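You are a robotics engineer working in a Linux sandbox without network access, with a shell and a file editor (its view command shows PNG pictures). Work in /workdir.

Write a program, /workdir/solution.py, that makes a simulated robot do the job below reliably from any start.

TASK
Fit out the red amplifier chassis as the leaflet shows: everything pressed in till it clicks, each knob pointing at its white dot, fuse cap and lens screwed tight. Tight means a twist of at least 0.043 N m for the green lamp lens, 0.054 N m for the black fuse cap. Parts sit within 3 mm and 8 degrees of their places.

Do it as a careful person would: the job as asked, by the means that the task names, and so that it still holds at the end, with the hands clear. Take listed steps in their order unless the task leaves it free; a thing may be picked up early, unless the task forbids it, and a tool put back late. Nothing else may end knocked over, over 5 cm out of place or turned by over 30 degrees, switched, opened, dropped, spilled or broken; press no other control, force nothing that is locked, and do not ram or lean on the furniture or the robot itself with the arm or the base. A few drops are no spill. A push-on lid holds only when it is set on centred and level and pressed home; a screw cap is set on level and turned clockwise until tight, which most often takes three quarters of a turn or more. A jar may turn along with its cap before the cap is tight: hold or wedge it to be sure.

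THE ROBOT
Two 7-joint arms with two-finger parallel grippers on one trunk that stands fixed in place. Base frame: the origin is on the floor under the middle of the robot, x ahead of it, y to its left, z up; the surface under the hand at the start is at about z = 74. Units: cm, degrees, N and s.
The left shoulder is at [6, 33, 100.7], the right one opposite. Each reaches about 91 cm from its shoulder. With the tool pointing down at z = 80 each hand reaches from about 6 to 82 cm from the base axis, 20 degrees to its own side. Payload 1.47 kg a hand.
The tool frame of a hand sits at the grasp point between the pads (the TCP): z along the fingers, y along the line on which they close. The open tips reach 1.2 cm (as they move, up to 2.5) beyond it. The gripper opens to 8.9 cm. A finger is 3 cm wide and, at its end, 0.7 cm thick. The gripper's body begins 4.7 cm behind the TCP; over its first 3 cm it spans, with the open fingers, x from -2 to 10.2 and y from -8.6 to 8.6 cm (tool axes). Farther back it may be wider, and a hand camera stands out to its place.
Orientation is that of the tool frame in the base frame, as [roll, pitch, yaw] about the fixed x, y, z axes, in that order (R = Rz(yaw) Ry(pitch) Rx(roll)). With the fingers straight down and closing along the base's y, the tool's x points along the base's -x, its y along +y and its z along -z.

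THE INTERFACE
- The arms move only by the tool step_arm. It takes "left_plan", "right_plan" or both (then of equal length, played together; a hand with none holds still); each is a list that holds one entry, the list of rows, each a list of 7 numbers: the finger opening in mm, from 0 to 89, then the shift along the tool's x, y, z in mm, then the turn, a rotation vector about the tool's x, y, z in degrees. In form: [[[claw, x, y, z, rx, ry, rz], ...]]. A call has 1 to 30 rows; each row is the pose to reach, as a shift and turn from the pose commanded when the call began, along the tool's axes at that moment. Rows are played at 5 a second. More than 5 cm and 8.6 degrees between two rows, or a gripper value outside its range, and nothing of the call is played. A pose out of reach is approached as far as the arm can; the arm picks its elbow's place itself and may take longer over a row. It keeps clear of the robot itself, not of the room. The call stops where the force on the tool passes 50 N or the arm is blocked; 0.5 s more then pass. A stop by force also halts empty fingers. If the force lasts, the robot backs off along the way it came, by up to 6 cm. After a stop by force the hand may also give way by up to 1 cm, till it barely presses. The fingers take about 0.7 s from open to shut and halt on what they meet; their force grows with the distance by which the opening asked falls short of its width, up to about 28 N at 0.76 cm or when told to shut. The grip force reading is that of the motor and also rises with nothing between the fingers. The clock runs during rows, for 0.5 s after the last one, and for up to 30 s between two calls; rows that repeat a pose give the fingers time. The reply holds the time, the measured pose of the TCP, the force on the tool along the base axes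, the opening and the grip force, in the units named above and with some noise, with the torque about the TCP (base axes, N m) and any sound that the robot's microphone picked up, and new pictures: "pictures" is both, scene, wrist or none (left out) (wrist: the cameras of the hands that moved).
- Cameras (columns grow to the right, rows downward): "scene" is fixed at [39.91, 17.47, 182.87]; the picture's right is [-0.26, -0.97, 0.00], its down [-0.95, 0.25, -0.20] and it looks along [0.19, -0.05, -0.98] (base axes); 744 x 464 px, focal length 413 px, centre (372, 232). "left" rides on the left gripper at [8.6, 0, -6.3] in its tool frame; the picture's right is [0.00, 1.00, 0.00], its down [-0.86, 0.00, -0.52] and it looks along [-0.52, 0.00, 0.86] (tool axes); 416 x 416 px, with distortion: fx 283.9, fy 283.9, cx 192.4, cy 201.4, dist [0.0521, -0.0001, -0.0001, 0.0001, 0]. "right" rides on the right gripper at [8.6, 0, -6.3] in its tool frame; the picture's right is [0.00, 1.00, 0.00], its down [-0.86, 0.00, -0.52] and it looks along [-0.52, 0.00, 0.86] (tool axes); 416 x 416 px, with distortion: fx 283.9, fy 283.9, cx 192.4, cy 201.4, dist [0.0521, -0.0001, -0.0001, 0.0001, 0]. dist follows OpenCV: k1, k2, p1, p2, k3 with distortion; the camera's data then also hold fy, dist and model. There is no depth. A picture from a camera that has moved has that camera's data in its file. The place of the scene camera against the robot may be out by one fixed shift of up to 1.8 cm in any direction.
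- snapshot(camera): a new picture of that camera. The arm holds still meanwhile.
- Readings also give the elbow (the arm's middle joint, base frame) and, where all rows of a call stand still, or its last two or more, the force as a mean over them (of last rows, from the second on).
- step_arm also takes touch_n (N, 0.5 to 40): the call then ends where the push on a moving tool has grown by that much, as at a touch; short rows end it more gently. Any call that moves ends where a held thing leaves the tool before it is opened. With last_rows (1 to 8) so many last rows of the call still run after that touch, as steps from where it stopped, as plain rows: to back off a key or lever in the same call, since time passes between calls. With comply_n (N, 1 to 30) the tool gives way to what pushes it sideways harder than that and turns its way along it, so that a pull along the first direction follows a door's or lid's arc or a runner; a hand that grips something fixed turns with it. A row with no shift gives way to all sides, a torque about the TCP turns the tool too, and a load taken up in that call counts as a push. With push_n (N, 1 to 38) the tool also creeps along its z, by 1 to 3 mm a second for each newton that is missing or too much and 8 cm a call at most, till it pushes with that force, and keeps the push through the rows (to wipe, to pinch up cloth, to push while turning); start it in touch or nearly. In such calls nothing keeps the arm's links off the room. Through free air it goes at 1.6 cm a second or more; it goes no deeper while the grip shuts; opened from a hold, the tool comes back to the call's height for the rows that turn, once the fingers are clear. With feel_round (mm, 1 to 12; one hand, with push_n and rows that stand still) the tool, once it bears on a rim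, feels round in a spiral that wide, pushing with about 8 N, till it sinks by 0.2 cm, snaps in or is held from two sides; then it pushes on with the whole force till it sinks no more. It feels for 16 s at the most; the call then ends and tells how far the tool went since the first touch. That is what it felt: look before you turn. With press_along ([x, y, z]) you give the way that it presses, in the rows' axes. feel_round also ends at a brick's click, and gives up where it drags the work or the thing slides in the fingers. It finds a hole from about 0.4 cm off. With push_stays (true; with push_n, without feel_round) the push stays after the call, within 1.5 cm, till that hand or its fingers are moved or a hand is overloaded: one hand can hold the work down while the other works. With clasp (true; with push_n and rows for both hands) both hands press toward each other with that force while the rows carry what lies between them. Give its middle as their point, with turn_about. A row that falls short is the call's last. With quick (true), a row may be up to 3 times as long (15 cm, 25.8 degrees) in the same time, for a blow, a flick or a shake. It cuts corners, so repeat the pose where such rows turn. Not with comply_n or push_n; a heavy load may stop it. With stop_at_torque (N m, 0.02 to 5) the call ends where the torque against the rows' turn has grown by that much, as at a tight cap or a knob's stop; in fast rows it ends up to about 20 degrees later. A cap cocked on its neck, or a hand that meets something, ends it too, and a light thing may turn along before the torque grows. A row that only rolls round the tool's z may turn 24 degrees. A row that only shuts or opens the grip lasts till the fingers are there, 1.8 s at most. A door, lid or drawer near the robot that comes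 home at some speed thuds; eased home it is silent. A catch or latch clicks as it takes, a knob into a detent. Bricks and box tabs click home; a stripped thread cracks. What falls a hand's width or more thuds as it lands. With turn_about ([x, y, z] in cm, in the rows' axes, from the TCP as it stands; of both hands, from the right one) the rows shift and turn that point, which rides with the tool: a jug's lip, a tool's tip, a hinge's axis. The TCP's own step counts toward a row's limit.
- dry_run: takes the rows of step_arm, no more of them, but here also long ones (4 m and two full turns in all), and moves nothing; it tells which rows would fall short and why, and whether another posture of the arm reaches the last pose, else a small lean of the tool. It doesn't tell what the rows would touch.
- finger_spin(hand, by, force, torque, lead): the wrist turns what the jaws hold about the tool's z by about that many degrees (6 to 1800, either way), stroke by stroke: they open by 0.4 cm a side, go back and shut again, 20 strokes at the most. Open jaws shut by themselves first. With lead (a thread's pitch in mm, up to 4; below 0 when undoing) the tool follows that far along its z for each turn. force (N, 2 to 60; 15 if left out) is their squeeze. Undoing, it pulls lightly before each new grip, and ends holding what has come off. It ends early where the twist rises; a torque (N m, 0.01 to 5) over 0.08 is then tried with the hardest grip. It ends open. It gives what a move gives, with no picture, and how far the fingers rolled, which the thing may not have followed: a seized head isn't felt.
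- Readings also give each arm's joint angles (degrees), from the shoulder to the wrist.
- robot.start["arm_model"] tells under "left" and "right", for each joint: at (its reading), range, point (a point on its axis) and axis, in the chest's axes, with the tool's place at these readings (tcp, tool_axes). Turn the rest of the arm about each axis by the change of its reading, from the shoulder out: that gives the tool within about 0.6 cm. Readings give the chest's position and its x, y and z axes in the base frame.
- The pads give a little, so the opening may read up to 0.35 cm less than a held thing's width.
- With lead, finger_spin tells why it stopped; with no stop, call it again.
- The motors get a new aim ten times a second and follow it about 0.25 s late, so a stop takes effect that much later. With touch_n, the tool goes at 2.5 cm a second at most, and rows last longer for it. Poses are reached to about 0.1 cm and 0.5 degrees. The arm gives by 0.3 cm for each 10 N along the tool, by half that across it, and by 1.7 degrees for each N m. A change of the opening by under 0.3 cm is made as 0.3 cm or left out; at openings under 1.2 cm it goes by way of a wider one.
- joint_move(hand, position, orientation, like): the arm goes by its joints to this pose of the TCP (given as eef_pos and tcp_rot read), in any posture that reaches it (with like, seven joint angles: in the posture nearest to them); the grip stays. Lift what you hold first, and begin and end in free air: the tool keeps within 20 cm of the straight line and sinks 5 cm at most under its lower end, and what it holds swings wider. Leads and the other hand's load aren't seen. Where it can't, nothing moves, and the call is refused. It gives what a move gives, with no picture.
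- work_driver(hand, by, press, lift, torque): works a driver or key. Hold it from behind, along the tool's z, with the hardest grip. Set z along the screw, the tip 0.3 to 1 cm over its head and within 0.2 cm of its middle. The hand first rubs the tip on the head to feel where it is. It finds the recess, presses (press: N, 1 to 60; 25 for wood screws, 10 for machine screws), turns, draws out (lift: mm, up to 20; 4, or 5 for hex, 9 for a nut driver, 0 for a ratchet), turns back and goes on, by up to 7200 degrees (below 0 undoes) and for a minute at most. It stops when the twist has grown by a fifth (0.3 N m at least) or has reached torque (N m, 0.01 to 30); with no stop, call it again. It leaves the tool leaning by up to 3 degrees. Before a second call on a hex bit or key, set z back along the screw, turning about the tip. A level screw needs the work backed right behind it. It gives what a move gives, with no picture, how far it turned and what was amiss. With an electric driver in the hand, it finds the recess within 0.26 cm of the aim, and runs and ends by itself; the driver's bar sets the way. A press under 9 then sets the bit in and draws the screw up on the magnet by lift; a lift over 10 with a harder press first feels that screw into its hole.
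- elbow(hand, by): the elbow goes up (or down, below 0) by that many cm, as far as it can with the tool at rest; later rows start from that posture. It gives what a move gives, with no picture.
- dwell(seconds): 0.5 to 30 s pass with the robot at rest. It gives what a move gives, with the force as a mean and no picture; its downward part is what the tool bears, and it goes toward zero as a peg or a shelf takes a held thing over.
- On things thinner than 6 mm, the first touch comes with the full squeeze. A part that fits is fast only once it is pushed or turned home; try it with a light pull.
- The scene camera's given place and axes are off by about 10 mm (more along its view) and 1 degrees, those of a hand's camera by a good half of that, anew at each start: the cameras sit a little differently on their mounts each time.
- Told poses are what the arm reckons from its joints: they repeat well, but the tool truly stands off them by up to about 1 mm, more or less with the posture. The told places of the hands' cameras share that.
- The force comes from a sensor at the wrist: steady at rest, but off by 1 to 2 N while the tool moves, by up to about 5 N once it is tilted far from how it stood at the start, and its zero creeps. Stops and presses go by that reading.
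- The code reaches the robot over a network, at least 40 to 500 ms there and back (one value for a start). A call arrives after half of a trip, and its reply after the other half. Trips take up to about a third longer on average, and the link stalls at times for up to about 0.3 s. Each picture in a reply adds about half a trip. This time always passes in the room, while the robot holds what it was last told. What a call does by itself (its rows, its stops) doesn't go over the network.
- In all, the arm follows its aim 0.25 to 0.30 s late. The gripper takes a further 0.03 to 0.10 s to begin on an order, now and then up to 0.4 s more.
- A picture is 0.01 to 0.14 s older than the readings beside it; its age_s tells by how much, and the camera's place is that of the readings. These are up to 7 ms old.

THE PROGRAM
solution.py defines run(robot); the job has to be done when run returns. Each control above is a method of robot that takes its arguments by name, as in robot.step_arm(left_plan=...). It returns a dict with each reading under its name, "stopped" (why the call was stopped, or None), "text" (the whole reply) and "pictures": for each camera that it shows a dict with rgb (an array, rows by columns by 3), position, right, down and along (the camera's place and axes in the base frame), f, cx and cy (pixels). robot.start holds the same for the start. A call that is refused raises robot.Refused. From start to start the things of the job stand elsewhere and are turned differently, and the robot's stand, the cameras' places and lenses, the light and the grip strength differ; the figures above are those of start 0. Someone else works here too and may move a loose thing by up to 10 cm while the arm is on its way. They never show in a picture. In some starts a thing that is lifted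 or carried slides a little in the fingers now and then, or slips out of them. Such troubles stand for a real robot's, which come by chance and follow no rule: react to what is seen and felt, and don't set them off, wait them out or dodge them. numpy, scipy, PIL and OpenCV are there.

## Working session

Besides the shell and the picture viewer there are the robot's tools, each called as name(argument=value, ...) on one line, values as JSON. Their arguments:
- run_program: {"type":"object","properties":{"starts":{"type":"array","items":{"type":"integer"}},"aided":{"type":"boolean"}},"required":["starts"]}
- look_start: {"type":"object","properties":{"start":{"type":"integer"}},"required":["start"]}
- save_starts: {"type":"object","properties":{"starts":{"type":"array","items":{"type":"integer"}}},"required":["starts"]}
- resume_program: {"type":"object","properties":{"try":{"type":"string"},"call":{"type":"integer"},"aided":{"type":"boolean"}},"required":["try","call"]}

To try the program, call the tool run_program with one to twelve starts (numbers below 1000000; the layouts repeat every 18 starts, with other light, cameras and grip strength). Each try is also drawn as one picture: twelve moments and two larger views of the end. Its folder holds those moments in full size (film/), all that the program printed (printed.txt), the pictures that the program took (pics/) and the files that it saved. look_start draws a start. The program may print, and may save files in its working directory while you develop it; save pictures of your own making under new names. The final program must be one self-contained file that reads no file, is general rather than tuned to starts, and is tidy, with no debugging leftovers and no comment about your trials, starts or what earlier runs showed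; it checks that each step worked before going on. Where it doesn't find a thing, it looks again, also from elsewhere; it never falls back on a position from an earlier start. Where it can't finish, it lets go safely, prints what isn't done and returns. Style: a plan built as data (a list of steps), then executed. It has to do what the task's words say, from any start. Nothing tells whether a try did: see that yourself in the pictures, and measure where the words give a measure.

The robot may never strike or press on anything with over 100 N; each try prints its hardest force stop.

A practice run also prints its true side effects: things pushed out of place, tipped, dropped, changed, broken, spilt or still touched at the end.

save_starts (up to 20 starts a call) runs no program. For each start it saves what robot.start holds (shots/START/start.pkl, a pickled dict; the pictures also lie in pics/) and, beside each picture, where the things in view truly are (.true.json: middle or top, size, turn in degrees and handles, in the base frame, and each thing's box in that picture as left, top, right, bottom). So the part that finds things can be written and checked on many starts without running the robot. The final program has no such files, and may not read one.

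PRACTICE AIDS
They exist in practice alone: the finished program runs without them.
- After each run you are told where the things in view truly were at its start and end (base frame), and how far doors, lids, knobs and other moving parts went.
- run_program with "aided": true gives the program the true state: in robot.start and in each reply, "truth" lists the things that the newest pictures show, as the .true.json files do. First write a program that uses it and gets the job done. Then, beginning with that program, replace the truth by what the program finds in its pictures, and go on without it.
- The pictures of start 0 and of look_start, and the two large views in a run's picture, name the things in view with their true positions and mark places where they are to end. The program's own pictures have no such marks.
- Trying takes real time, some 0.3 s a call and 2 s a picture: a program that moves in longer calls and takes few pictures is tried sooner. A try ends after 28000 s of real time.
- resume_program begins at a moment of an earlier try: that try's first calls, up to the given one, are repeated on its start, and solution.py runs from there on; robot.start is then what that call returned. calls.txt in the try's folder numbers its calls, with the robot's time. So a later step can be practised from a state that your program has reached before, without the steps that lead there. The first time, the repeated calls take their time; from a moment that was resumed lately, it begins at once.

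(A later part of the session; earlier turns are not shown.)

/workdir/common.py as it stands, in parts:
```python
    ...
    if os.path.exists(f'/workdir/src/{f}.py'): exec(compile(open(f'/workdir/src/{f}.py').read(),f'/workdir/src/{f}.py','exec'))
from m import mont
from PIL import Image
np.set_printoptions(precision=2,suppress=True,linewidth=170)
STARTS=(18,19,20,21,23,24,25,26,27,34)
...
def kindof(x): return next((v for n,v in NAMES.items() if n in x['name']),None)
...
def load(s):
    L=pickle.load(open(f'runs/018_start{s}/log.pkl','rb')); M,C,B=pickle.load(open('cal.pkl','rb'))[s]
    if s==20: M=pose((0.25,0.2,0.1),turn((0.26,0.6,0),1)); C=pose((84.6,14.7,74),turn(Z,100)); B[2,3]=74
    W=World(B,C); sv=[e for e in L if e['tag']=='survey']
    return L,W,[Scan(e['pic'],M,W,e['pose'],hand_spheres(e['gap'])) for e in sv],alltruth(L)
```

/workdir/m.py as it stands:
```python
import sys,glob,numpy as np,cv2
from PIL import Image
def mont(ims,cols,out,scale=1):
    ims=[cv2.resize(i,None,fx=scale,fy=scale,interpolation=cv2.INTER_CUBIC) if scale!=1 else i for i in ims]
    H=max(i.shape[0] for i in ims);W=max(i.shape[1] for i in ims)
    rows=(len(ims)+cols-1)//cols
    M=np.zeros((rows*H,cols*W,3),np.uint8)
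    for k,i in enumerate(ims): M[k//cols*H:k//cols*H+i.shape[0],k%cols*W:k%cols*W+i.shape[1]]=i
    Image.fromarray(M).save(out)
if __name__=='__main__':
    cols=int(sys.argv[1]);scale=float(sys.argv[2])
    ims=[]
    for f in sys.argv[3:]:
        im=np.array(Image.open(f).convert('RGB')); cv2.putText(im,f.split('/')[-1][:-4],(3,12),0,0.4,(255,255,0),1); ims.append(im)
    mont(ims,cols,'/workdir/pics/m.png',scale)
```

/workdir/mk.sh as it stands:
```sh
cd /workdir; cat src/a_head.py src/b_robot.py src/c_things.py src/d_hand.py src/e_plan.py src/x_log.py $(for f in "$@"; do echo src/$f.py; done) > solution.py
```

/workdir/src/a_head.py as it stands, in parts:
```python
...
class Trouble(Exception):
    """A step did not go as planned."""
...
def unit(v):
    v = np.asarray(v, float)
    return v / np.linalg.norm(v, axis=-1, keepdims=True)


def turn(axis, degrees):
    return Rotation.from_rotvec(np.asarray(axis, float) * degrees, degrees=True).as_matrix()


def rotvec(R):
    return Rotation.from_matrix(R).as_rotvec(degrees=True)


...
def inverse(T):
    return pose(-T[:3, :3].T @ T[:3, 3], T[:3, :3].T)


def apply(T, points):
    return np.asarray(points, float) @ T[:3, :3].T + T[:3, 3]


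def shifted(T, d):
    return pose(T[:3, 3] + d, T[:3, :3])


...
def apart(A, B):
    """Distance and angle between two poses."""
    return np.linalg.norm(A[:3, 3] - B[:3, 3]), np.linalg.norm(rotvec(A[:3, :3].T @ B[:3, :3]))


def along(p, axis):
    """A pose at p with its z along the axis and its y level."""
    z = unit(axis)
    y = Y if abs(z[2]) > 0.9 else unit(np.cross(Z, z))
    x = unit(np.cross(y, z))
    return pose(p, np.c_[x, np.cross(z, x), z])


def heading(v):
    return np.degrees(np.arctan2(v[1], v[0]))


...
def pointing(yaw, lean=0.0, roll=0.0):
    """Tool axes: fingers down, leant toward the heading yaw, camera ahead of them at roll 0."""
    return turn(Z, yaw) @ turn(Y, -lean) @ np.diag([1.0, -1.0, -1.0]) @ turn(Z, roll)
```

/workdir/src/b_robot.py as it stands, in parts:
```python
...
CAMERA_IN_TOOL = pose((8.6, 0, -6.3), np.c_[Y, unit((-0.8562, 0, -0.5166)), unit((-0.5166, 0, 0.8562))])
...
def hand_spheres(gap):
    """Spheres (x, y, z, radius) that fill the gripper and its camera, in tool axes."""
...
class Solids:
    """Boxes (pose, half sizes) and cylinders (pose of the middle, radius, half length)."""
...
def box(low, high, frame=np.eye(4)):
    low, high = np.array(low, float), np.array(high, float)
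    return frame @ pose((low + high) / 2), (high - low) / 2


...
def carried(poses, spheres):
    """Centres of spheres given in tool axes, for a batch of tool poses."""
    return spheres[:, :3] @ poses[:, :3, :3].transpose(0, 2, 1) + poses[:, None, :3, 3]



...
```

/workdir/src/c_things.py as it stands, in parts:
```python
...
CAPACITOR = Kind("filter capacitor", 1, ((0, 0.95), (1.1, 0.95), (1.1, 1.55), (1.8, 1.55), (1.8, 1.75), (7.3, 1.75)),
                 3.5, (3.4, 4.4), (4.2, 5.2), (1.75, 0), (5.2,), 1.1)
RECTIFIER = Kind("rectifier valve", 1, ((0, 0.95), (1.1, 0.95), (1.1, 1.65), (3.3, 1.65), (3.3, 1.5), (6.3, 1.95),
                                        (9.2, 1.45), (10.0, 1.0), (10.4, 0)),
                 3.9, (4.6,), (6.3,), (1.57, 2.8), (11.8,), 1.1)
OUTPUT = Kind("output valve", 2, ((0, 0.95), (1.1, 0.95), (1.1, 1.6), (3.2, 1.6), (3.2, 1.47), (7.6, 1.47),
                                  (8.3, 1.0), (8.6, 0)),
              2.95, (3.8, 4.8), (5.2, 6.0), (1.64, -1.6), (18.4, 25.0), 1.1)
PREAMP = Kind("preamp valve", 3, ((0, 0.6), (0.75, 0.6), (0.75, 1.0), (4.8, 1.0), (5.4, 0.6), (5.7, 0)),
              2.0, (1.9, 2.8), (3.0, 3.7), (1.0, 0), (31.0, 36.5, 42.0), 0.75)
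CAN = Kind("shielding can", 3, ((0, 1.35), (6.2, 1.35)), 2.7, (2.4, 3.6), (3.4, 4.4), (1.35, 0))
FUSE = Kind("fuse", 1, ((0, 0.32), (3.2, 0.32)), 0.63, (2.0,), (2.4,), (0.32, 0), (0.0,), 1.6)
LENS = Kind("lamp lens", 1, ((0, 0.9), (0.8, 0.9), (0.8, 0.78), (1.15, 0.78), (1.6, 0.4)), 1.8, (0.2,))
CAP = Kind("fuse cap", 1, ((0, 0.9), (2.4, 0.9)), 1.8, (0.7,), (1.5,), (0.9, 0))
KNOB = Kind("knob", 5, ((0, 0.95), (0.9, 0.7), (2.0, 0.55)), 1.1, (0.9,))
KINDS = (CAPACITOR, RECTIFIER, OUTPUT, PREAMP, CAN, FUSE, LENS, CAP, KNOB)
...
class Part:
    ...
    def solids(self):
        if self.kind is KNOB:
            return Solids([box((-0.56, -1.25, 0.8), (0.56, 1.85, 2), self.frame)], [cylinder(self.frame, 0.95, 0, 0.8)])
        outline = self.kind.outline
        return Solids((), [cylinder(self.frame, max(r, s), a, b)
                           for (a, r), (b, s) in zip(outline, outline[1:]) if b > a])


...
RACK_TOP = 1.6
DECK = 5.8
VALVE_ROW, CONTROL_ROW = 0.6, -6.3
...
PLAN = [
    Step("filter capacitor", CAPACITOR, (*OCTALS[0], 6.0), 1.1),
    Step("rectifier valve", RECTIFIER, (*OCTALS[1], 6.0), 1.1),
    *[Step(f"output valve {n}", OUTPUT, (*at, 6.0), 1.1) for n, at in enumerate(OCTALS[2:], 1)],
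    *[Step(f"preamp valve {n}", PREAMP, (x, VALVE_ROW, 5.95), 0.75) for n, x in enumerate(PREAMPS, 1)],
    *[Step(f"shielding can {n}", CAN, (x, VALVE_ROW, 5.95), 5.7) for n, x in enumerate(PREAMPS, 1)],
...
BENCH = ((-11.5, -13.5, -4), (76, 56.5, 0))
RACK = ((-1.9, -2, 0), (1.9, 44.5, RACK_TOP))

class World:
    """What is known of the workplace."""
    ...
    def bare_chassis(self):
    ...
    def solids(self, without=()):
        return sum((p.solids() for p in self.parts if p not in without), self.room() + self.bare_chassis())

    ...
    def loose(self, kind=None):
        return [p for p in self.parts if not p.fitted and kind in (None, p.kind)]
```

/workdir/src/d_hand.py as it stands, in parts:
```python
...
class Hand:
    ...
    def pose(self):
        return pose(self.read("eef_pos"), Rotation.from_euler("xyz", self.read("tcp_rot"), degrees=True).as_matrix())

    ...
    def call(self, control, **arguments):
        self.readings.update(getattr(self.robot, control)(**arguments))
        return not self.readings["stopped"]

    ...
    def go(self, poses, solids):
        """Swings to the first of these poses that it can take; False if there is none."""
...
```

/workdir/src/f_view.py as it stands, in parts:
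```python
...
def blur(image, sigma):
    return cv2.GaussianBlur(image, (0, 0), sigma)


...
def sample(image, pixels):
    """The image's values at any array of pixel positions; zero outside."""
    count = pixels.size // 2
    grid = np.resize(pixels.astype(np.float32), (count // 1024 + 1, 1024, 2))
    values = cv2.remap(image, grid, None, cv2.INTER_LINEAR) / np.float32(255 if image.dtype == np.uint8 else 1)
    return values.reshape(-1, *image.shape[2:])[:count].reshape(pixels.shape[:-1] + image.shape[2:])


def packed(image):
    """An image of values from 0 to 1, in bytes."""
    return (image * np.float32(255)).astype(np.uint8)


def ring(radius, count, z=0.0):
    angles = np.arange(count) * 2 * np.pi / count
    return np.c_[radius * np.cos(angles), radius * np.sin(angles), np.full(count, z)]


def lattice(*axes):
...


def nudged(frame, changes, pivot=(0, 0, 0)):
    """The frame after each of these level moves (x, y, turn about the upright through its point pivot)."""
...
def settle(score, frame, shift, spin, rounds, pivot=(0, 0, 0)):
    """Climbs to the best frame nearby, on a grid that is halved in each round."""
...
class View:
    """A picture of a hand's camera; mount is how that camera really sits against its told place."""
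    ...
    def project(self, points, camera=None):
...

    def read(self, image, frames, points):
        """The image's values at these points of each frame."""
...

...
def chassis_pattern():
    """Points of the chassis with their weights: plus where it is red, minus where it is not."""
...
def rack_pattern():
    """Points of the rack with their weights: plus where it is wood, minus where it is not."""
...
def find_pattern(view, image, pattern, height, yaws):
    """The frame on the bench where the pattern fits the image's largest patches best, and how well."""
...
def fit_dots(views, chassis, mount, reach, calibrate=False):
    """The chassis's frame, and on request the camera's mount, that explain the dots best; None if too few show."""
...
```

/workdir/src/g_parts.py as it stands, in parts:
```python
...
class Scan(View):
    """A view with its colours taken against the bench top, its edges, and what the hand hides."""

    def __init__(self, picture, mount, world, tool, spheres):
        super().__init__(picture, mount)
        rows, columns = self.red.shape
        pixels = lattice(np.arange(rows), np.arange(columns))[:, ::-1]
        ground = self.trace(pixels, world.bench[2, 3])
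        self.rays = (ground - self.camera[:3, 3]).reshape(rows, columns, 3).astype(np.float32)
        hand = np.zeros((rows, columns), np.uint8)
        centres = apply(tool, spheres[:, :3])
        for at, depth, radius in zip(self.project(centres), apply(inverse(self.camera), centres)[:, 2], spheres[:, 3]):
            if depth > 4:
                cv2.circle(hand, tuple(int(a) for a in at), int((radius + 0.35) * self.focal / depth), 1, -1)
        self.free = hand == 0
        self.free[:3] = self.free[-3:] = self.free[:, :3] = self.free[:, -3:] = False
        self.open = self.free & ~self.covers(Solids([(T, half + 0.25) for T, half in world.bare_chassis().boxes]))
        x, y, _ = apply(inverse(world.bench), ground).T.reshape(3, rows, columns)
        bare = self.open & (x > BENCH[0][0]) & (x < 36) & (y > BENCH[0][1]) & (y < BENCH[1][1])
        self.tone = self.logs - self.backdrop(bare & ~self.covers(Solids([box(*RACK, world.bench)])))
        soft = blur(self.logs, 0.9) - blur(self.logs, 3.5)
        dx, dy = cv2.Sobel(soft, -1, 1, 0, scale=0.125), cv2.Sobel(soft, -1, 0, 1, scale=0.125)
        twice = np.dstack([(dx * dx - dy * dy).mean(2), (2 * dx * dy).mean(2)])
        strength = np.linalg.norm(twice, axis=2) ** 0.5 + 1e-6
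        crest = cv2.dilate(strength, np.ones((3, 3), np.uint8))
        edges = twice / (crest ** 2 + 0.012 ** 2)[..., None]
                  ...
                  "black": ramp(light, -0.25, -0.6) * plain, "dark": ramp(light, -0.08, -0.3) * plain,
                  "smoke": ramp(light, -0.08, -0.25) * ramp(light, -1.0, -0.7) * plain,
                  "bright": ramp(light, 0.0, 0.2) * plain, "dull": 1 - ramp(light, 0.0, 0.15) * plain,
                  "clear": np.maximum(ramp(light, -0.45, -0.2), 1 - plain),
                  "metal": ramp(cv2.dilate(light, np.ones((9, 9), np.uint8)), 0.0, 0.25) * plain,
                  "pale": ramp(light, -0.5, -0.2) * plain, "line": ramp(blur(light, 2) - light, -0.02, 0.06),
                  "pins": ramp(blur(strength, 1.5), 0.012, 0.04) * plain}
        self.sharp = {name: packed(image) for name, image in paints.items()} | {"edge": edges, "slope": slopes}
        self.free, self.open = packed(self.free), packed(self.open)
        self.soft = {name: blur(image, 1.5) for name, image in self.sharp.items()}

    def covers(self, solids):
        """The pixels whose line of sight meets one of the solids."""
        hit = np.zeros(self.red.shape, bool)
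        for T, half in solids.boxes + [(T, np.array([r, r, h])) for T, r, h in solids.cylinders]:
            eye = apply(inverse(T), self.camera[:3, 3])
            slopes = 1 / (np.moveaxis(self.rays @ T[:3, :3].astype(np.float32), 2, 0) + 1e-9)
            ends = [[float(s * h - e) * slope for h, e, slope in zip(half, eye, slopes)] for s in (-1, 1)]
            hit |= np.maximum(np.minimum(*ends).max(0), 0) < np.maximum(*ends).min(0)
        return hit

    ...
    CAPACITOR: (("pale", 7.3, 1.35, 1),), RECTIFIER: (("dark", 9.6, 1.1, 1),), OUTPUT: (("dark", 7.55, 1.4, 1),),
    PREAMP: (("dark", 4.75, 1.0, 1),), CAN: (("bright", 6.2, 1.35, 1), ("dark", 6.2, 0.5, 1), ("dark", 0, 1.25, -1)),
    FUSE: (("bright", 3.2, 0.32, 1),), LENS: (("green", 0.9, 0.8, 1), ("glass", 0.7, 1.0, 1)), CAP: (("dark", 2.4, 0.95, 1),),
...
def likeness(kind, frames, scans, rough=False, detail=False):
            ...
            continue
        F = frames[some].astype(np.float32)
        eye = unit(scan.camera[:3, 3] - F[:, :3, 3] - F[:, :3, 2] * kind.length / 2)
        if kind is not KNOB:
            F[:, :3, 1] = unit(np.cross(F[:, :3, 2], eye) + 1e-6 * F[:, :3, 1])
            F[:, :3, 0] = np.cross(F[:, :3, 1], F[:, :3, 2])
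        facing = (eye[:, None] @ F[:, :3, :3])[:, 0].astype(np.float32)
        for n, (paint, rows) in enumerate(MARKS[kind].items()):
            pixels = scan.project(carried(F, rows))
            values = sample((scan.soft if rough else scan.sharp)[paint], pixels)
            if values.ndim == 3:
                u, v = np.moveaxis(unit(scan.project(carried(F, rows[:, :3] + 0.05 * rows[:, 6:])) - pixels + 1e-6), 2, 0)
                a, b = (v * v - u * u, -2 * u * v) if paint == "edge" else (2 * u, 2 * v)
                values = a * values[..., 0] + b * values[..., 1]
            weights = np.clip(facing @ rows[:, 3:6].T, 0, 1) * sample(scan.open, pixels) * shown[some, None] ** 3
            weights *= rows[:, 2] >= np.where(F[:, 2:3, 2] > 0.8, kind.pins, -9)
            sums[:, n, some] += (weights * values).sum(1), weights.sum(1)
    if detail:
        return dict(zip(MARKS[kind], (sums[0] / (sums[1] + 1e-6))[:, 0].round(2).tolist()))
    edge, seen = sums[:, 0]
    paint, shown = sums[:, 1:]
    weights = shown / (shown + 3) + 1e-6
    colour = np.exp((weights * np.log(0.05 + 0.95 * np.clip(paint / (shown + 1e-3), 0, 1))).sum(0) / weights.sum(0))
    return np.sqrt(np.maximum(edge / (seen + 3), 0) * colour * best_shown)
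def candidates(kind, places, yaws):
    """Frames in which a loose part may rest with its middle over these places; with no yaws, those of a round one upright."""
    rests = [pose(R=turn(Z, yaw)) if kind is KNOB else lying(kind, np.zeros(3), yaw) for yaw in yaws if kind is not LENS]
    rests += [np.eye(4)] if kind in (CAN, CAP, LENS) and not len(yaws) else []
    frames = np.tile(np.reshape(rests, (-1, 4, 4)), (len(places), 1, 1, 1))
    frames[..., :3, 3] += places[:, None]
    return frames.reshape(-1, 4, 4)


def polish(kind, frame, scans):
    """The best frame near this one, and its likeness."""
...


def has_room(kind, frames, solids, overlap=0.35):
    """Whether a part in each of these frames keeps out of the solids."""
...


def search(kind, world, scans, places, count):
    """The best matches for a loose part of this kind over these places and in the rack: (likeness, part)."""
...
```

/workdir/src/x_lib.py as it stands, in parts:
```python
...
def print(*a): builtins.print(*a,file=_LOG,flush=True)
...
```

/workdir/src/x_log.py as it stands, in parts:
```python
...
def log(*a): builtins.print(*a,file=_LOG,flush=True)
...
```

View /workdir/pics/m.png

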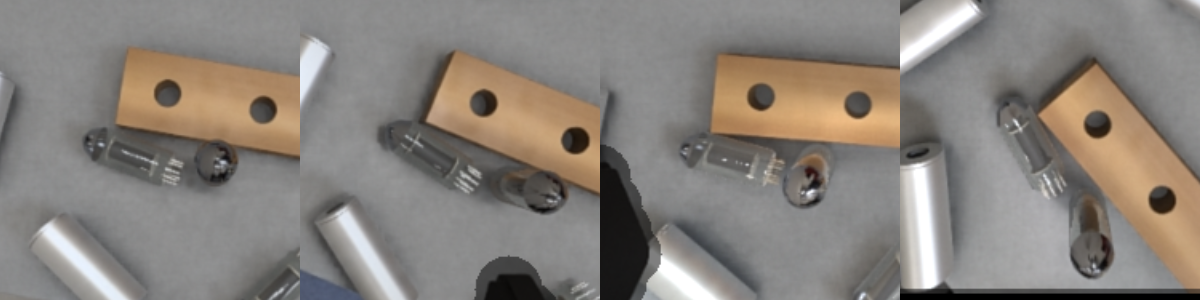

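```bash
cd /workdir && python3 - <<'E'
from common import *
g=lattice(np.arange(3,-3,-1/32),np.arange(-3.5,46.5,1/32),[RACK_TOP]); acc=[]
for s in (18,19,23,24,25,26,27,34):
    L,W,V,T=load(s); P=apply(W.bench,g); a=0;b=0
    for v in V:
        u=v.project(P); w=sample(v.open,u)*np.exp(-np.linalg.norm(P[:,:2]-v.camera[:2,3],axis=1)**2/60); a=a+sample(v.wood,u)*w; b=b+w
    acc.append((a/(b+1e-6)).reshape(192,1600))
A=np.sort(acc,0)[-4:-1].mean(0); m=(A>0.5)
ys=np.arange(-3.5,46.5,1/32); xs=np.arange(3,-3,-1/32)
lab,n=ndimage.label(~m)
for i in range(2,n+1):
    r,c=np.nonzero(lab==i)
    if len(r)>100: print('hole',xs[r].mean().round(2),ys[c].mean().round(2),(np.sqrt(len(r)/np.pi)/32).round(2))
print('x',xs[m[:,300:1500].mean(1)>.5][[0,-1]],'y',ys[m[50:140].mean(0)>.5][[0,-1]])
E
grep -h "" runs/01[0-7]_start*/log.txt | grep -i -m12 -E "push|drag|slide"; grep -h -m3 " T " runs/01[3-7]*/log.txt | head -5
```

```text
hole -0.06 25.04 0.87
hole -0.01 5.27 0.92
hole -0.01 11.78 0.87
hole -0.16 18.24 0.76
hole 0.01 36.31 0.52
hole -0.03 41.47 0.48
hole -0.05 31.11 0.49
x [ 2.19 -2.25] y [-2.   44.25]
push t 32.1 l [72.31, -0.6, 88.24] F [0.1, 1.1, 2.3] T [-0.05, 0.02, -0.06] gap 3.8 27.7  
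push t 33.7 l [72.3, -0.6, 88.17] F [-0.1, 0.8, 3.9] T [-0.12, 0.07, -0.09] gap 3.8 27.0  
push t 35.3 l [72.32, -0.61, 88.15] F [-0.4, 1.2, 4.4] T [-0.11, 0.07, -0.09] gap 3.8 27.2  
push t 36.9 l [72.35, -0.59, 88.08] F [-1.0, 1.5, 5.8] T [-0.13, 0.08, -0.1] gap 3.8 28.1  
push t 38.4 l [72.35, -0.59, 88.05] F [-0.9, 1.5, 7.3] T [-0.04, 0.11, -0.07] gap 3.8 27.7  
push t 40.0 l [72.34, -0.6, 87.92] F [-0.7, 1.1, 6.8] T [-0.05, 0.05, -0.04] gap 3.84 27.8  
push t 41.6 l [72.35, -0.61, 87.9] F [-1.4, 1.5, 8.3] T [-0.03, 0.08, -0.06] gap 3.8 27.8  
push t 43.2 l [72.37, -0.62, 87.88] F [-1.5, 1.6, 9.3] T [-0.01, 0.07, -0.07] gap 3.8 27.8  
push t 44.7 l [72.36, -0.62, 87.86] F [-0.8, 1.7, 9.8] T [-0.04, 0.03, -0.08] gap 3.84 27.9  
push t 46.3 l [72.39, -0.64, 87.83] F [-1.2, 1.9, 11.5] T [-0.02, 0.05, -0.07] gap 3.84 27.6  
push t 47.9 l [72.41, -0.64, 87.81] F [-1.1, 1.1, 12.2] T [-0.09, 0.04, -0.06] gap 3.8 28.0  
push t 49.5 l [72.45, -0.68, 87.79] F [-1.2, 0.8, 12.1] T [-0.2, 0.05, -0.06] gap 3.8 27.7  
down t 17.3 l [52.24, 4.01, 81.85] F [-0.1, 0.2, 0.3] T [-0.04, -0.01, -0.01] gap 5.08 0.1  
grip t 19.5 l [52.25, 4.02, 81.88] F [0.0, 0.8, 3.1] T [-0.01, 0.04, -0.02] gap 3.84 27.4  
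lift t 22.9 l [52.22, 3.95, 90.91] F [0.0, 0.3, -0.2] T [-0.03, 0.01, -0.01] gap 3.84 27.5  
  down 77.16 t 31.7 [42.28, 25.82, 78.65] F [-0.6, 0.4, -0.4] T [-0.03, -0.04, 0.0] gap 3.56 0.1 the force on the tool changed by as much as was asked; the c 
  grip t 33.7 [42.23, 25.85, 78.71] F [-0.4, 0.5, -0.3] T [-0.05, -0.04, 0.02] gap 0.92 0.1  
```

```bash
cd /workdir && python3 - <<'E'
s=open('src/c_things.py').read()
s=s.replace("(5.2,), 1.1)","(5.25,), 1.1)").replace("(31.0, 36.5, 42.0)","(31.1, 36.3, 41.5)").replace("RACK = ((-1.9, -2, 0), (1.9, 44.5, RACK_TOP))","RACK = ((-2.2, -2, 0), (2.2, 44.3, RACK_TOP))")
s=s.replace('''((0, 0.95), (0.9, 0.7), (2.0, 0.55)), 1.1, (0.9,))''','''((0, 0.95), (0.9, 0.7), (2.0, 0.6)), 1.2, (1.1,))''')
s=s.replace("box((-0.56, -1.25, 0.8), (0.56, 1.85, 2), self.frame)","box((-0.6, -1.27, 0.8), (0.6, 1.8, 2), self.frame)")
s=s.replace("((0, 1.0), (4.8, 1.0)","((0, 1.0), (4.8, 1.0)").replace('''((0, 0.9), (2.4, 0.9)), 1.8, (0.7,), (1.5,), (0.9, 0))''','''((0, 0.95), (2.4, 0.95)), 1.9, (0.9,), (1.5,), (0.95, 0))''')
s=s.replace('''((0, 0.9), (0.8, 0.9), (0.8, 0.78), (1.15, 0.78), (1.6, 0.4)), 1.8, (0.2,))''','''((0, 0.97), (0.8, 0.97), (0.8, 0.8), (1.15, 0.8), (1.6, 0.4)), 1.9, (0.2,))''')
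open('src/c_things.py','w').write(s)

s=open('src/g_parts.py').read()
s=s.replace('''CAN: (("bright", 6.2, 1.35, 1), ("dark", 6.2, 0.5, 1), ("dark", 0, 1.25, -1))''','''CAN: (("pale", 6.2, 1.35, 1), ("dark", 6.2, 0.55, 1), ("glass", 0, 1.3, -1))''')
s=s.replace("    rests += [np.eye(4)] if kind in (CAN, CAP, LENS) and not len(yaws) else []","    rests += [np.eye(4)] if kind not in (KNOB, FUSE) and not len(yaws) else []")
s=s.replace('''        self.open = self.free & ~self.covers(Solids([(T, half + 0.25) for T, half in world.bare_chassis().boxes]))
''','''        built = [(T, half + 0.25) for T, half in world.bare_chassis().boxes]
        built += [box((-w, -w, 0), (w, w, p.kind.length), p.frame) for p in world.parts if p.fitted for w in [p.kind.width / 2]]
        self.open = self.free if on_chassis else self.free & ~self.covers(Solids(built))
''')
s=s.replace("def __init__(self, picture, mount, world, tool, spheres):","def __init__(self, picture, mount, world, tool, spheres, on_chassis=False):")
s=s.replace('''        self.free, self.open = packed(self.free), packed(self.open)''','''        self.open = packed(self.open)
        del self.rays''')
s=s.replace('''    def covers(self''','''    def along_edges(self, name, frames, rows, rough=False):
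        """The values of a map at these marks of each frame, and how far each is in sight."""
        pixels = self.project(carried(frames, rows))
        values = sample((self.soft if rough else self.sharp)[name], pixels)
        if values.ndim == 3:
            u, v = np.moveaxis(unit(self.project(carried(frames, rows[:, :3] + 0.05 * rows[:, 6:])) - pixels + 1e-6), 2, 0)
            a, b = (v * v - u * u, -2 * u * v) if name == "edge" else (2 * u, 2 * v)
            values = a * values[..., 0] + b * values[..., 1]
        return values, sample(self.open, pixels)

    def covers(self''').replace("along_edges","marked")
a=s.index("            pixels = scan.project(carried(F, rows))"); b=s.index("            weights *= rows")
s=s[:a]+'''            values, weights = scan.marked(paint, F, rows, rough)
            weights = weights * np.clip(facing @ rows[:, 3:6].T, 0, 1) * shown[some, None] ** 3
'''+s[b:]
s+='''

# The likeness that a part mostly reaches where it really is: lying, and standing.
USUAL = {CAPACITOR: (0.65, 0.53), RECTIFIER: (0.52, 0.42), OUTPUT: (0.57, 0.42), PREAMP: (0.57, 0.45), CAN: (0.59, 0.61),
         FUSE: (0.7, 0.6), LENS: (0.65, 0.65), CAP: (0.7, 0.68), KNOB: (0.77, 0.77)}


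def find_parts(world, scans):
    """The loose parts that explain the scans best, no more of a kind than are still to be fitted."""
    places = apply(world.bench, lattice(np.arange(BENCH[0][0], 36, 0.5), np.arange(BENCH[0][1], BENCH[1][1], 0.5), [0]))
    due = {kind: kind.count - sum(p.fitted and p.kind is kind for p in world.parts) for kind in KINDS}
    matches = [(score / USUAL[kind][int(part.stands)], part) for kind in KINDS if due[kind]
               for score, part in search(kind, world, scans, places, 3 * due[kind] + 5)]
    parts = []
    for belief, part in sorted(matches, key=lambda match: -match[0]):
        taken = sum((other.solids() for other in parts), Solids())
        if belief > 0.7 and due[part.kind] and has_room(part.kind, part.frame[None], taken, min(0.6, part.kind.width / 2))[0]:
            log('   found', part.kind.name, round(belief, 2), part.middle, part.stands, round(heading(part.frame[:3, 1 if part.stands else 2])), off(part))  #L
            due[part.kind] -= 1
            parts.append(part)
    return parts


def rim(centre, radius, count=16):
    """Edge marks round a level circle."""
    return np.c_[ring(radius, count) + centre, np.zeros((count, 3)), np.cross(Z, ring(1, count))]


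def border(low, high, spacing=1.5):
    """Edge marks round the top of a box."""
    (a, b, _), (c, d, z) = low, high
    sides = [(lattice((a, c), np.arange(b + 0.5, d, spacing), [z]), Y), (lattice(np.arange(a + 0.5, c, 0.5), (b, d), [z]), X)]
    return np.concatenate([np.c_[points, 0 * points, 0 * points + way] for points, way in sides])


RACK_EDGES = np.concatenate([border(*RACK)] + [rim((0, y, RACK_TOP), kind.outline[0][1], 12)
                                               for kind in KINDS if kind is not FUSE for y in kind.holes])


def fit_edges(edges, frame, scans, reach):
    """The frame nearby where these edge marks lie best on the scans' edges."""
    def score(frames, rough):
        return sum(np.prod(scan.marked("edge", frames, edges, rough), 0).sum(1) for scan in scans)

    middle = edges[:, :3].mean(0)
    frame = settle(lambda f: score(f, True), frame, reach / 3, reach / 2, 2, middle)[0]
    return settle(lambda f: score(f, False), frame, 0.06, 0.15, 3, middle)[0]


def closed_end(scan, centre, outward):
    """Above zero where a can's end at this place shows the small hole of its top, below zero where it is open."""
    def darkness(frames, *radii):
        return np.mean([scan.read(scan.tone.mean(2), frames, ring(radius, 12)).mean(1) for radius in radii], 0)

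    frames = np.array([shifted(along(centre, outward), d * outward) for d in np.linspace(-0.3, 0.3, 7)])
    core = darkness(frames, 0.1, 0.3)
    small, large = darkness(frames, 0.75, 0.95) - core, darkness(frames, 1.3) - darkness(frames, 0.8, 1.0)
    return small.max() - 0.15 - large.max()
'''
open('src/g_parts.py','w').write(s)
s=open('common.py').read()
s=s.replace("from m import mont","from m import mont\nlog=lambda *a:None; off=lambda p:0")
open('common.py','w').write(s)
E
cat > v7.py <<'E'
from common import *
from multiprocessing import Pool
cv2.setNumThreads(1)
def one(s):
    global log
    L,W,V,T=load(s); out=[]; B=W.bench.copy()
    W.bench=fit_edges(RACK_EDGES,nudged(B,(0.3,-0.3,0.5),(0,20,0))[0],V,0.6); o=[s,'rack',(W.bench-B)[:2,3],heading(W.bench[:3,0]).round(2)]
    bel=[]; log=lambda *a:bel.append(a[2]); P=find_parts(W,V); o+=[len(P),sorted(bel)[:3]]
    for p in P:
        d=min([np.linalg.norm(p.middle-x['centre']) for x in T if kindof(x) is p.kind],default=0)
        if d>0.5: o+=[p.kind.name,d.round(1)]
        if p.kind is CAN and not p.stands:
            for z,way in ((0,-1),(6.2,1)):
                c=apply(p.frame,(0,0,z)); f=lambda v:way*unit(v.camera[:3,3]-c)@p.frame[:3,2]-5*(sample(blur(v.open,6),v.project(c)[None])[0]<0.9); v=max(V,key=f)
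                if f(v)>0.35: o+=[f"[{f(v):.2f} {closed_end(v,c,way*p.frame[:3,2]):.2f}]"]
    return o
if __name__=='__main__':
    for o in Pool(2).map(one,STARTS): print(*o)
E
OMP_NUM_THREADS=1 OPENBLAS_NUM_THREADS=1 python3 v7.py
```

```text
18 rack [0.14 0.12] -0.02 18 [] [0.55 0.68]
19 rack [-0.25 -0.03] -0.06 18 [] [0.45 0.77]
20 rack [ 0.38 -0.03] 0.13 18 [] [0.42 0.71]
21 rack [-0.27 -0.13] -0.02 18 [] [0.52 -0.80] [0.41 0.70] [0.43 0.62] [0.58 -0.53]
23 rack [-0.24 -0.05] 0.01 18 [] [0.44 0.25] [0.57 -0.66]
24 rack [-0.15 -0.02] -0.02 18 [] [0.59 -0.79]
25 rack [0.07 0.07] 0.01 18 [] [0.52 -0.76] knob 9.8
26 rack [0.17 0.07] 0.01 18 [] [0.43 0.63] [0.55 1.02]
27 rack [-0.15 -0.15] -0.02 18 [] [0.41 0.81] [0.40 0.32] knob 12.3
34 rack [-0.15 -0.08] -0.1 18 [] [0.53 0.82] [0.36 0.48]
```

```bash
cd /workdir && cat > v8.py <<'E'
from common import *
acc={}
def sc(rows,F,V): 
    a=[v.marked('edge',F[None],rows) for v in V]; return sum((x*w).sum() for x,w in a)/(sum(w.sum() for x,w in a)+1e-6)
for s in (18,19,24,26,34):
    L,W,V,T=load(s); holes=np.concatenate([rim((0,y,1.6),1.02 if k.pins>1 else .65) for k in KINDS[:4] for y in k.holes]); B=fit_edges(holes,W.bench,V,0.3); print(s,(B-W.bench)[:2,3])
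    for w in np.arange(1.8,2.4,0.05): acc.setdefault('w',{}).setdefault(round(w,2),[]).append(sc(border((-w,-2,0),(w,44.3,1.6))[:60],B,V))
    for r in np.arange(0.85,1.2,0.05): acc.setdefault('R',{}).setdefault(round(r,2),[]).append(sc(np.concatenate([rim((0,y,1.6),r) for y in (5.25,11.8,18.4,25)]),B,V))
    for r in np.arange(0.5,0.85,0.05): acc.setdefault('r',{}).setdefault(round(r,2),[]).append(sc(np.concatenate([rim((0,y,1.6),r) for y in (31.1,36.3,41.5)]),B,V))
    for y in np.r_[-2.3:-1.6:0.1,43.9:44.7:0.1]: p=lattice(np.arange(-1.6,1.7,.4),[y],[1.6]); acc.setdefault('y',{}).setdefault(round(y,2),[]).append(sc(np.c_[p,0*p,0*p+X],B,V))
for k,v in acc.items(): print(k,' '.join(f'{a}:{np.mean(b):.2f}' for a,b in v.items()))
E
python3 v8.py
cat > src/h_eyes.py <<'E'


# ---------------------------------------------------------------- looking

SURFACE = 74.0
# Until the bench has been seen, everything low ahead of the robot and everything off to its sides counts as solid.
UNSEEN = Solids([box((37, -90, 0), (150, 90, SURFACE + 14)), box((-90, 49, 0), (150, 90, 200)),
                 box((37, -90, 0), (150, -14, 150)), box((-20, -48, 60), (17, 48, SURFACE))])
# Place along the dials, distance, lean, bearing and roll of the views that calibrate the camera.
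CALIBRATION = ((-7, 25, 0, 0, 0), (0, 24, 0, 0, 60), (-13, 22, 15, 0, 120), (-3, 22, 35, 0, 60), (-15, 22, 40, 0, 0),
               (-9, 22, 35, 0, -60), (-2, 22, 15, 0, -120), (-14, 24, 0, 0, -60), (1, 22, 30, 0, 0))
# Places on the bench top that a survey looks at, and those that it adds where a part is still missing.
SURVEY = ((22, -8), (12, -8), (4, -8), (-6, -8), (-6, 4), (4, 8), (-6, 16), (4, 22), (-6, 28), (4, 36), (-6, 39),
          (-6, 50), (4, 50), (14, 50), (24, 50))
WIDER_SURVEY = ((32, 50), (32, 35), (32, 20), (32, 5), (32, -8), (18, -3), (10, 2), (9, 14), (9, 28), (10, 42), (0, 46),
                (-9, 34), (-9, 10), (0, -4))


class Eyes:
    """Finds things with the camera of the working hand."""

    def __init__(self, hand):
        self.hand, self.mount, self.world = hand, np.eye(4), None

    def picture(self):
        self.hand.call("dwell", seconds=0.8)
        self.hand.call("snapshot", camera=self.hand.side)
        keep(self)  #L
        return self.hand.readings["pictures"][self.hand.side]

    def scan(self, on_chassis=False):
        picture, hand = self.picture(), self.hand
        return Scan(picture, self.mount, self.world, hand.pose, np.r_[hand_spheres(hand.gap), hand.load], on_chassis)

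    def aim(self, point, solids, distance, lean=0.0, bearing=0.0, roll=0.0):
        """Takes the camera to the free viewpoint nearest to the one asked; bearing 0 looks away from the shoulder."""
        outward = heading(point - self.hand.arm.shoulder)
        wish = pointing(outward + bearing, lean)[:, 2]
        ways = [(bearing, lean), (0, 0)] + [(b, a) for a in (12, 24, 36, 48) for b in range(0, 360, 45)]
        ranked = []
        for b, a in ways:
            axes = pointing(outward + b, a)
            cost = np.degrees(np.arccos(min(1, axes[:, 2] @ wish)))
            ranked += [(cost + abs(r) / 4, pose(point - distance * axes[:, 2], axes @ turn(Z, 90 + b + roll + r)))
                       for r in range(-180, 180, 30)]
        return self.hand.go([camera @ inverse(CAMERA_IN_TOOL) for _, camera in sorted(ranked, key=lambda r: r[0])], solids)

    def unsurveyed(self):
        """The solids, with the whole bench top taken as full of parts."""
        return self.world.solids() + Solids([box((BENCH[0][0], -14, 0), (40, 57, 11), self.world.bench)])

    def overview(self, solids):
        """Views of the whole bench, one after the other."""
        for x, y in ((66, 16), (72, 28), (72, 2), (56, 16)):
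            if self.aim(np.array([x, y, SURFACE]), solids, 55, 20, 15):
                yield View(self.picture(), self.mount)

    def find_bench(self):
        for view in self.overview(UNSEEN):
            chassis, red = find_pattern(view, view.red, chassis_pattern(), SURFACE, np.arange(0, 360, 6))
            bench, wood = find_pattern(view, view.wood, rack_pattern(), SURFACE, np.arange(-20, 21, 4))
            log('overview', round(red, 2), round(wood, 2))  #L
            if red > 0.55 and wood > 0.42:
                self.world = World(bench, chassis)
                if self.calibrate():
                    view.camera = view.told @ self.mount
                    self.world.bench = find_pattern(view, view.wood, rack_pattern(), self.world.chassis[2, 3], np.arange(-20, 21, 4))[0]
                    return self.world
        raise Trouble("the chassis or the rack is not to be found")

    def calibrate(self):
        """Learns how the camera sits, and where the chassis is, from the dots of the dials."""
        world = self.world
        views = [View(self.picture(), self.mount) for x, *view in CALIBRATION
                 if self.aim(apply(world.chassis, (x, CONTROL_ROW, DECK)), self.unsurveyed(), *view)]
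        for reach in (2.6, 0.5):
            fit = fit_dots(views, world.chassis, self.mount, reach, calibrate=True)
            if fit is None:
                return False
            world.chassis, self.mount = fit
            for view in views:
                view.camera = view.told @ self.mount
        log('mount', self.mount[:3, 3], rotvec(self.mount[:3, :3]), 'chassis', world.chassis[:3, 3], heading(world.chassis[:3, 0]).round(2), choff(world))  #L
        return True

    def locate_chassis(self):
        """Checks where the chassis stands, and looks for it afresh where it is not there."""
        world = self.world
        for search_first in (False, True):
            if search_first:
                view = next(self.overview(self.unsurveyed() + UNSEEN), None)
                found = view and find_pattern(view, view.red, chassis_pattern(), world.chassis[2, 3], np.arange(0, 360, 6))
                if not found or found[1] < 0.4:
                    break
                world.move_chassis(found[0])
            for lean, roll in ((10, 0), (25, 50)):
                if not self.aim(apply(world.chassis, (-7, CONTROL_ROW, DECK)), self.unsurveyed(), 26, lean, 0, roll):
                    continue
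                fit = fit_dots([View(self.picture(), self.mount)], world.chassis, self.mount, 1.5)
                if fit:
                    distance, angle = apart(fit[0], world.chassis)
                    log('  chassis', (fit[0] - world.chassis)[:2, 3], round(angle, 2), choff(world))  #L
                    if distance > 0.2 or angle > 0.6:
                        world.move_chassis(fit[0])
                    return
        raise Trouble("the chassis is not to be found")

    def survey(self):
        """Finds all the loose parts anew."""
        world, scans = self.world, []
        for places, lean in ((SURVEY, 0), (WIDER_SURVEY, 15)):
            scans += [self.scan() for x, y in places if self.aim(apply(world.bench, (x, y, 0)), self.unsurveyed(), 27, lean)]
            if not world.parts:
                world.bench = fit_edges(RACK_EDGES, world.bench, scans, 0.6)
                log('bench', world.bench[:3, 3], heading(world.bench[:3, 0]).round(2))  #L
            world.parts = [part for part in world.parts if part.fitted] + find_parts(world, scans)
            if len(world.parts) == len(PLAN):
                break
        for can in world.loose(CAN):
            if not can.stands:
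                self.tell_ends(can)

    def tell_ends(self, can):
        """Looks at a lying can's ends and turns its frame round where the foot is not the open one."""
        vote = 0.0
        ends = [(apply(can.frame, (0, 0, z)), way) for z, way in ((0, -1), (CAN.length, 1))]
        for centre, way in sorted(ends, key=lambda end: np.linalg.norm(end[0] - self.hand.arm.shoulder)):
            outward = way * can.frame[:3, 2]
            bearing = heading(-outward) - heading(centre - self.hand.arm.shoulder)
            if self.aim(centre, self.unsurveyed(), 24, 36, bearing):
                scan = self.scan()
                if unit(scan.camera[:3, 3] - centre) @ outward > 0.25:
                    vote += way * closed_end(scan, centre, outward)
            if abs(vote) > 0.4:
                break
        log('   can ends', round(vote, 2))  #L
        if vote < 0:
            can.frame = can.frame @ pose(CAN.length * Z, turn(X, 180))

    def confirm(self, part, scans):
        """Refines the frame of a loose part; Trouble where the scans do not show it there."""
        frame, score = polish(part.kind, part.frame, scans)
        belief = score / USUAL[part.kind][int(part.stands)]
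        log('  confirm', round(belief, 2), (Part(part.kind, frame).middle - part.middle)[:2], round(apart(frame, part.frame)[1], 1), off(Part(part.kind, frame)))  #L
        if belief < 0.7:
            raise Trouble(f"the {part.kind.name} is not where it was")
        part.frame = frame

    def examine(self, part):
        """Looks closely at a loose part from above, from two sides."""
        scans = [self.scan() for roll in (-30, 30) if self.aim(part.middle, self.world.solids(), 21, 10, 3 * roll, roll)]
        self.confirm(part, scans)
        return scans
E
```

```text
18 [-0.01 -0.03]
19 [-0.11  0.  ]
24 [-0.01 -0.04]
26 [ 0.04 -0.05]
34 [-0.03  0.  ]
w 1.8:0.32 1.85:0.21 1.9:0.15 1.95:0.24 2.0:0.43 2.05:0.60 2.1:0.60 2.15:0.45 2.2:0.30 2.25:0.28 2.3:0.35 2.35:0.40
R 0.85:0.17 0.9:0.13 0.95:0.17 1.0:0.27 1.05:0.35 1.1:0.33 1.15:0.25
r 0.5:0.24 0.55:0.22 0.6:0.33 0.65:0.50 0.7:0.59 0.75:0.54 0.8:0.37
y -2.3:0.19 -2.2:0.23 -2.1:0.34 -2.0:0.34 -1.9:0.25 -1.8:0.35 -1.7:0.57 43.9:0.24 44.0:0.65 44.1:0.52 44.2:0.30 44.3:0.38 44.4:0.37 44.5:0.31 44.6:0.32 44.7:0.28
```

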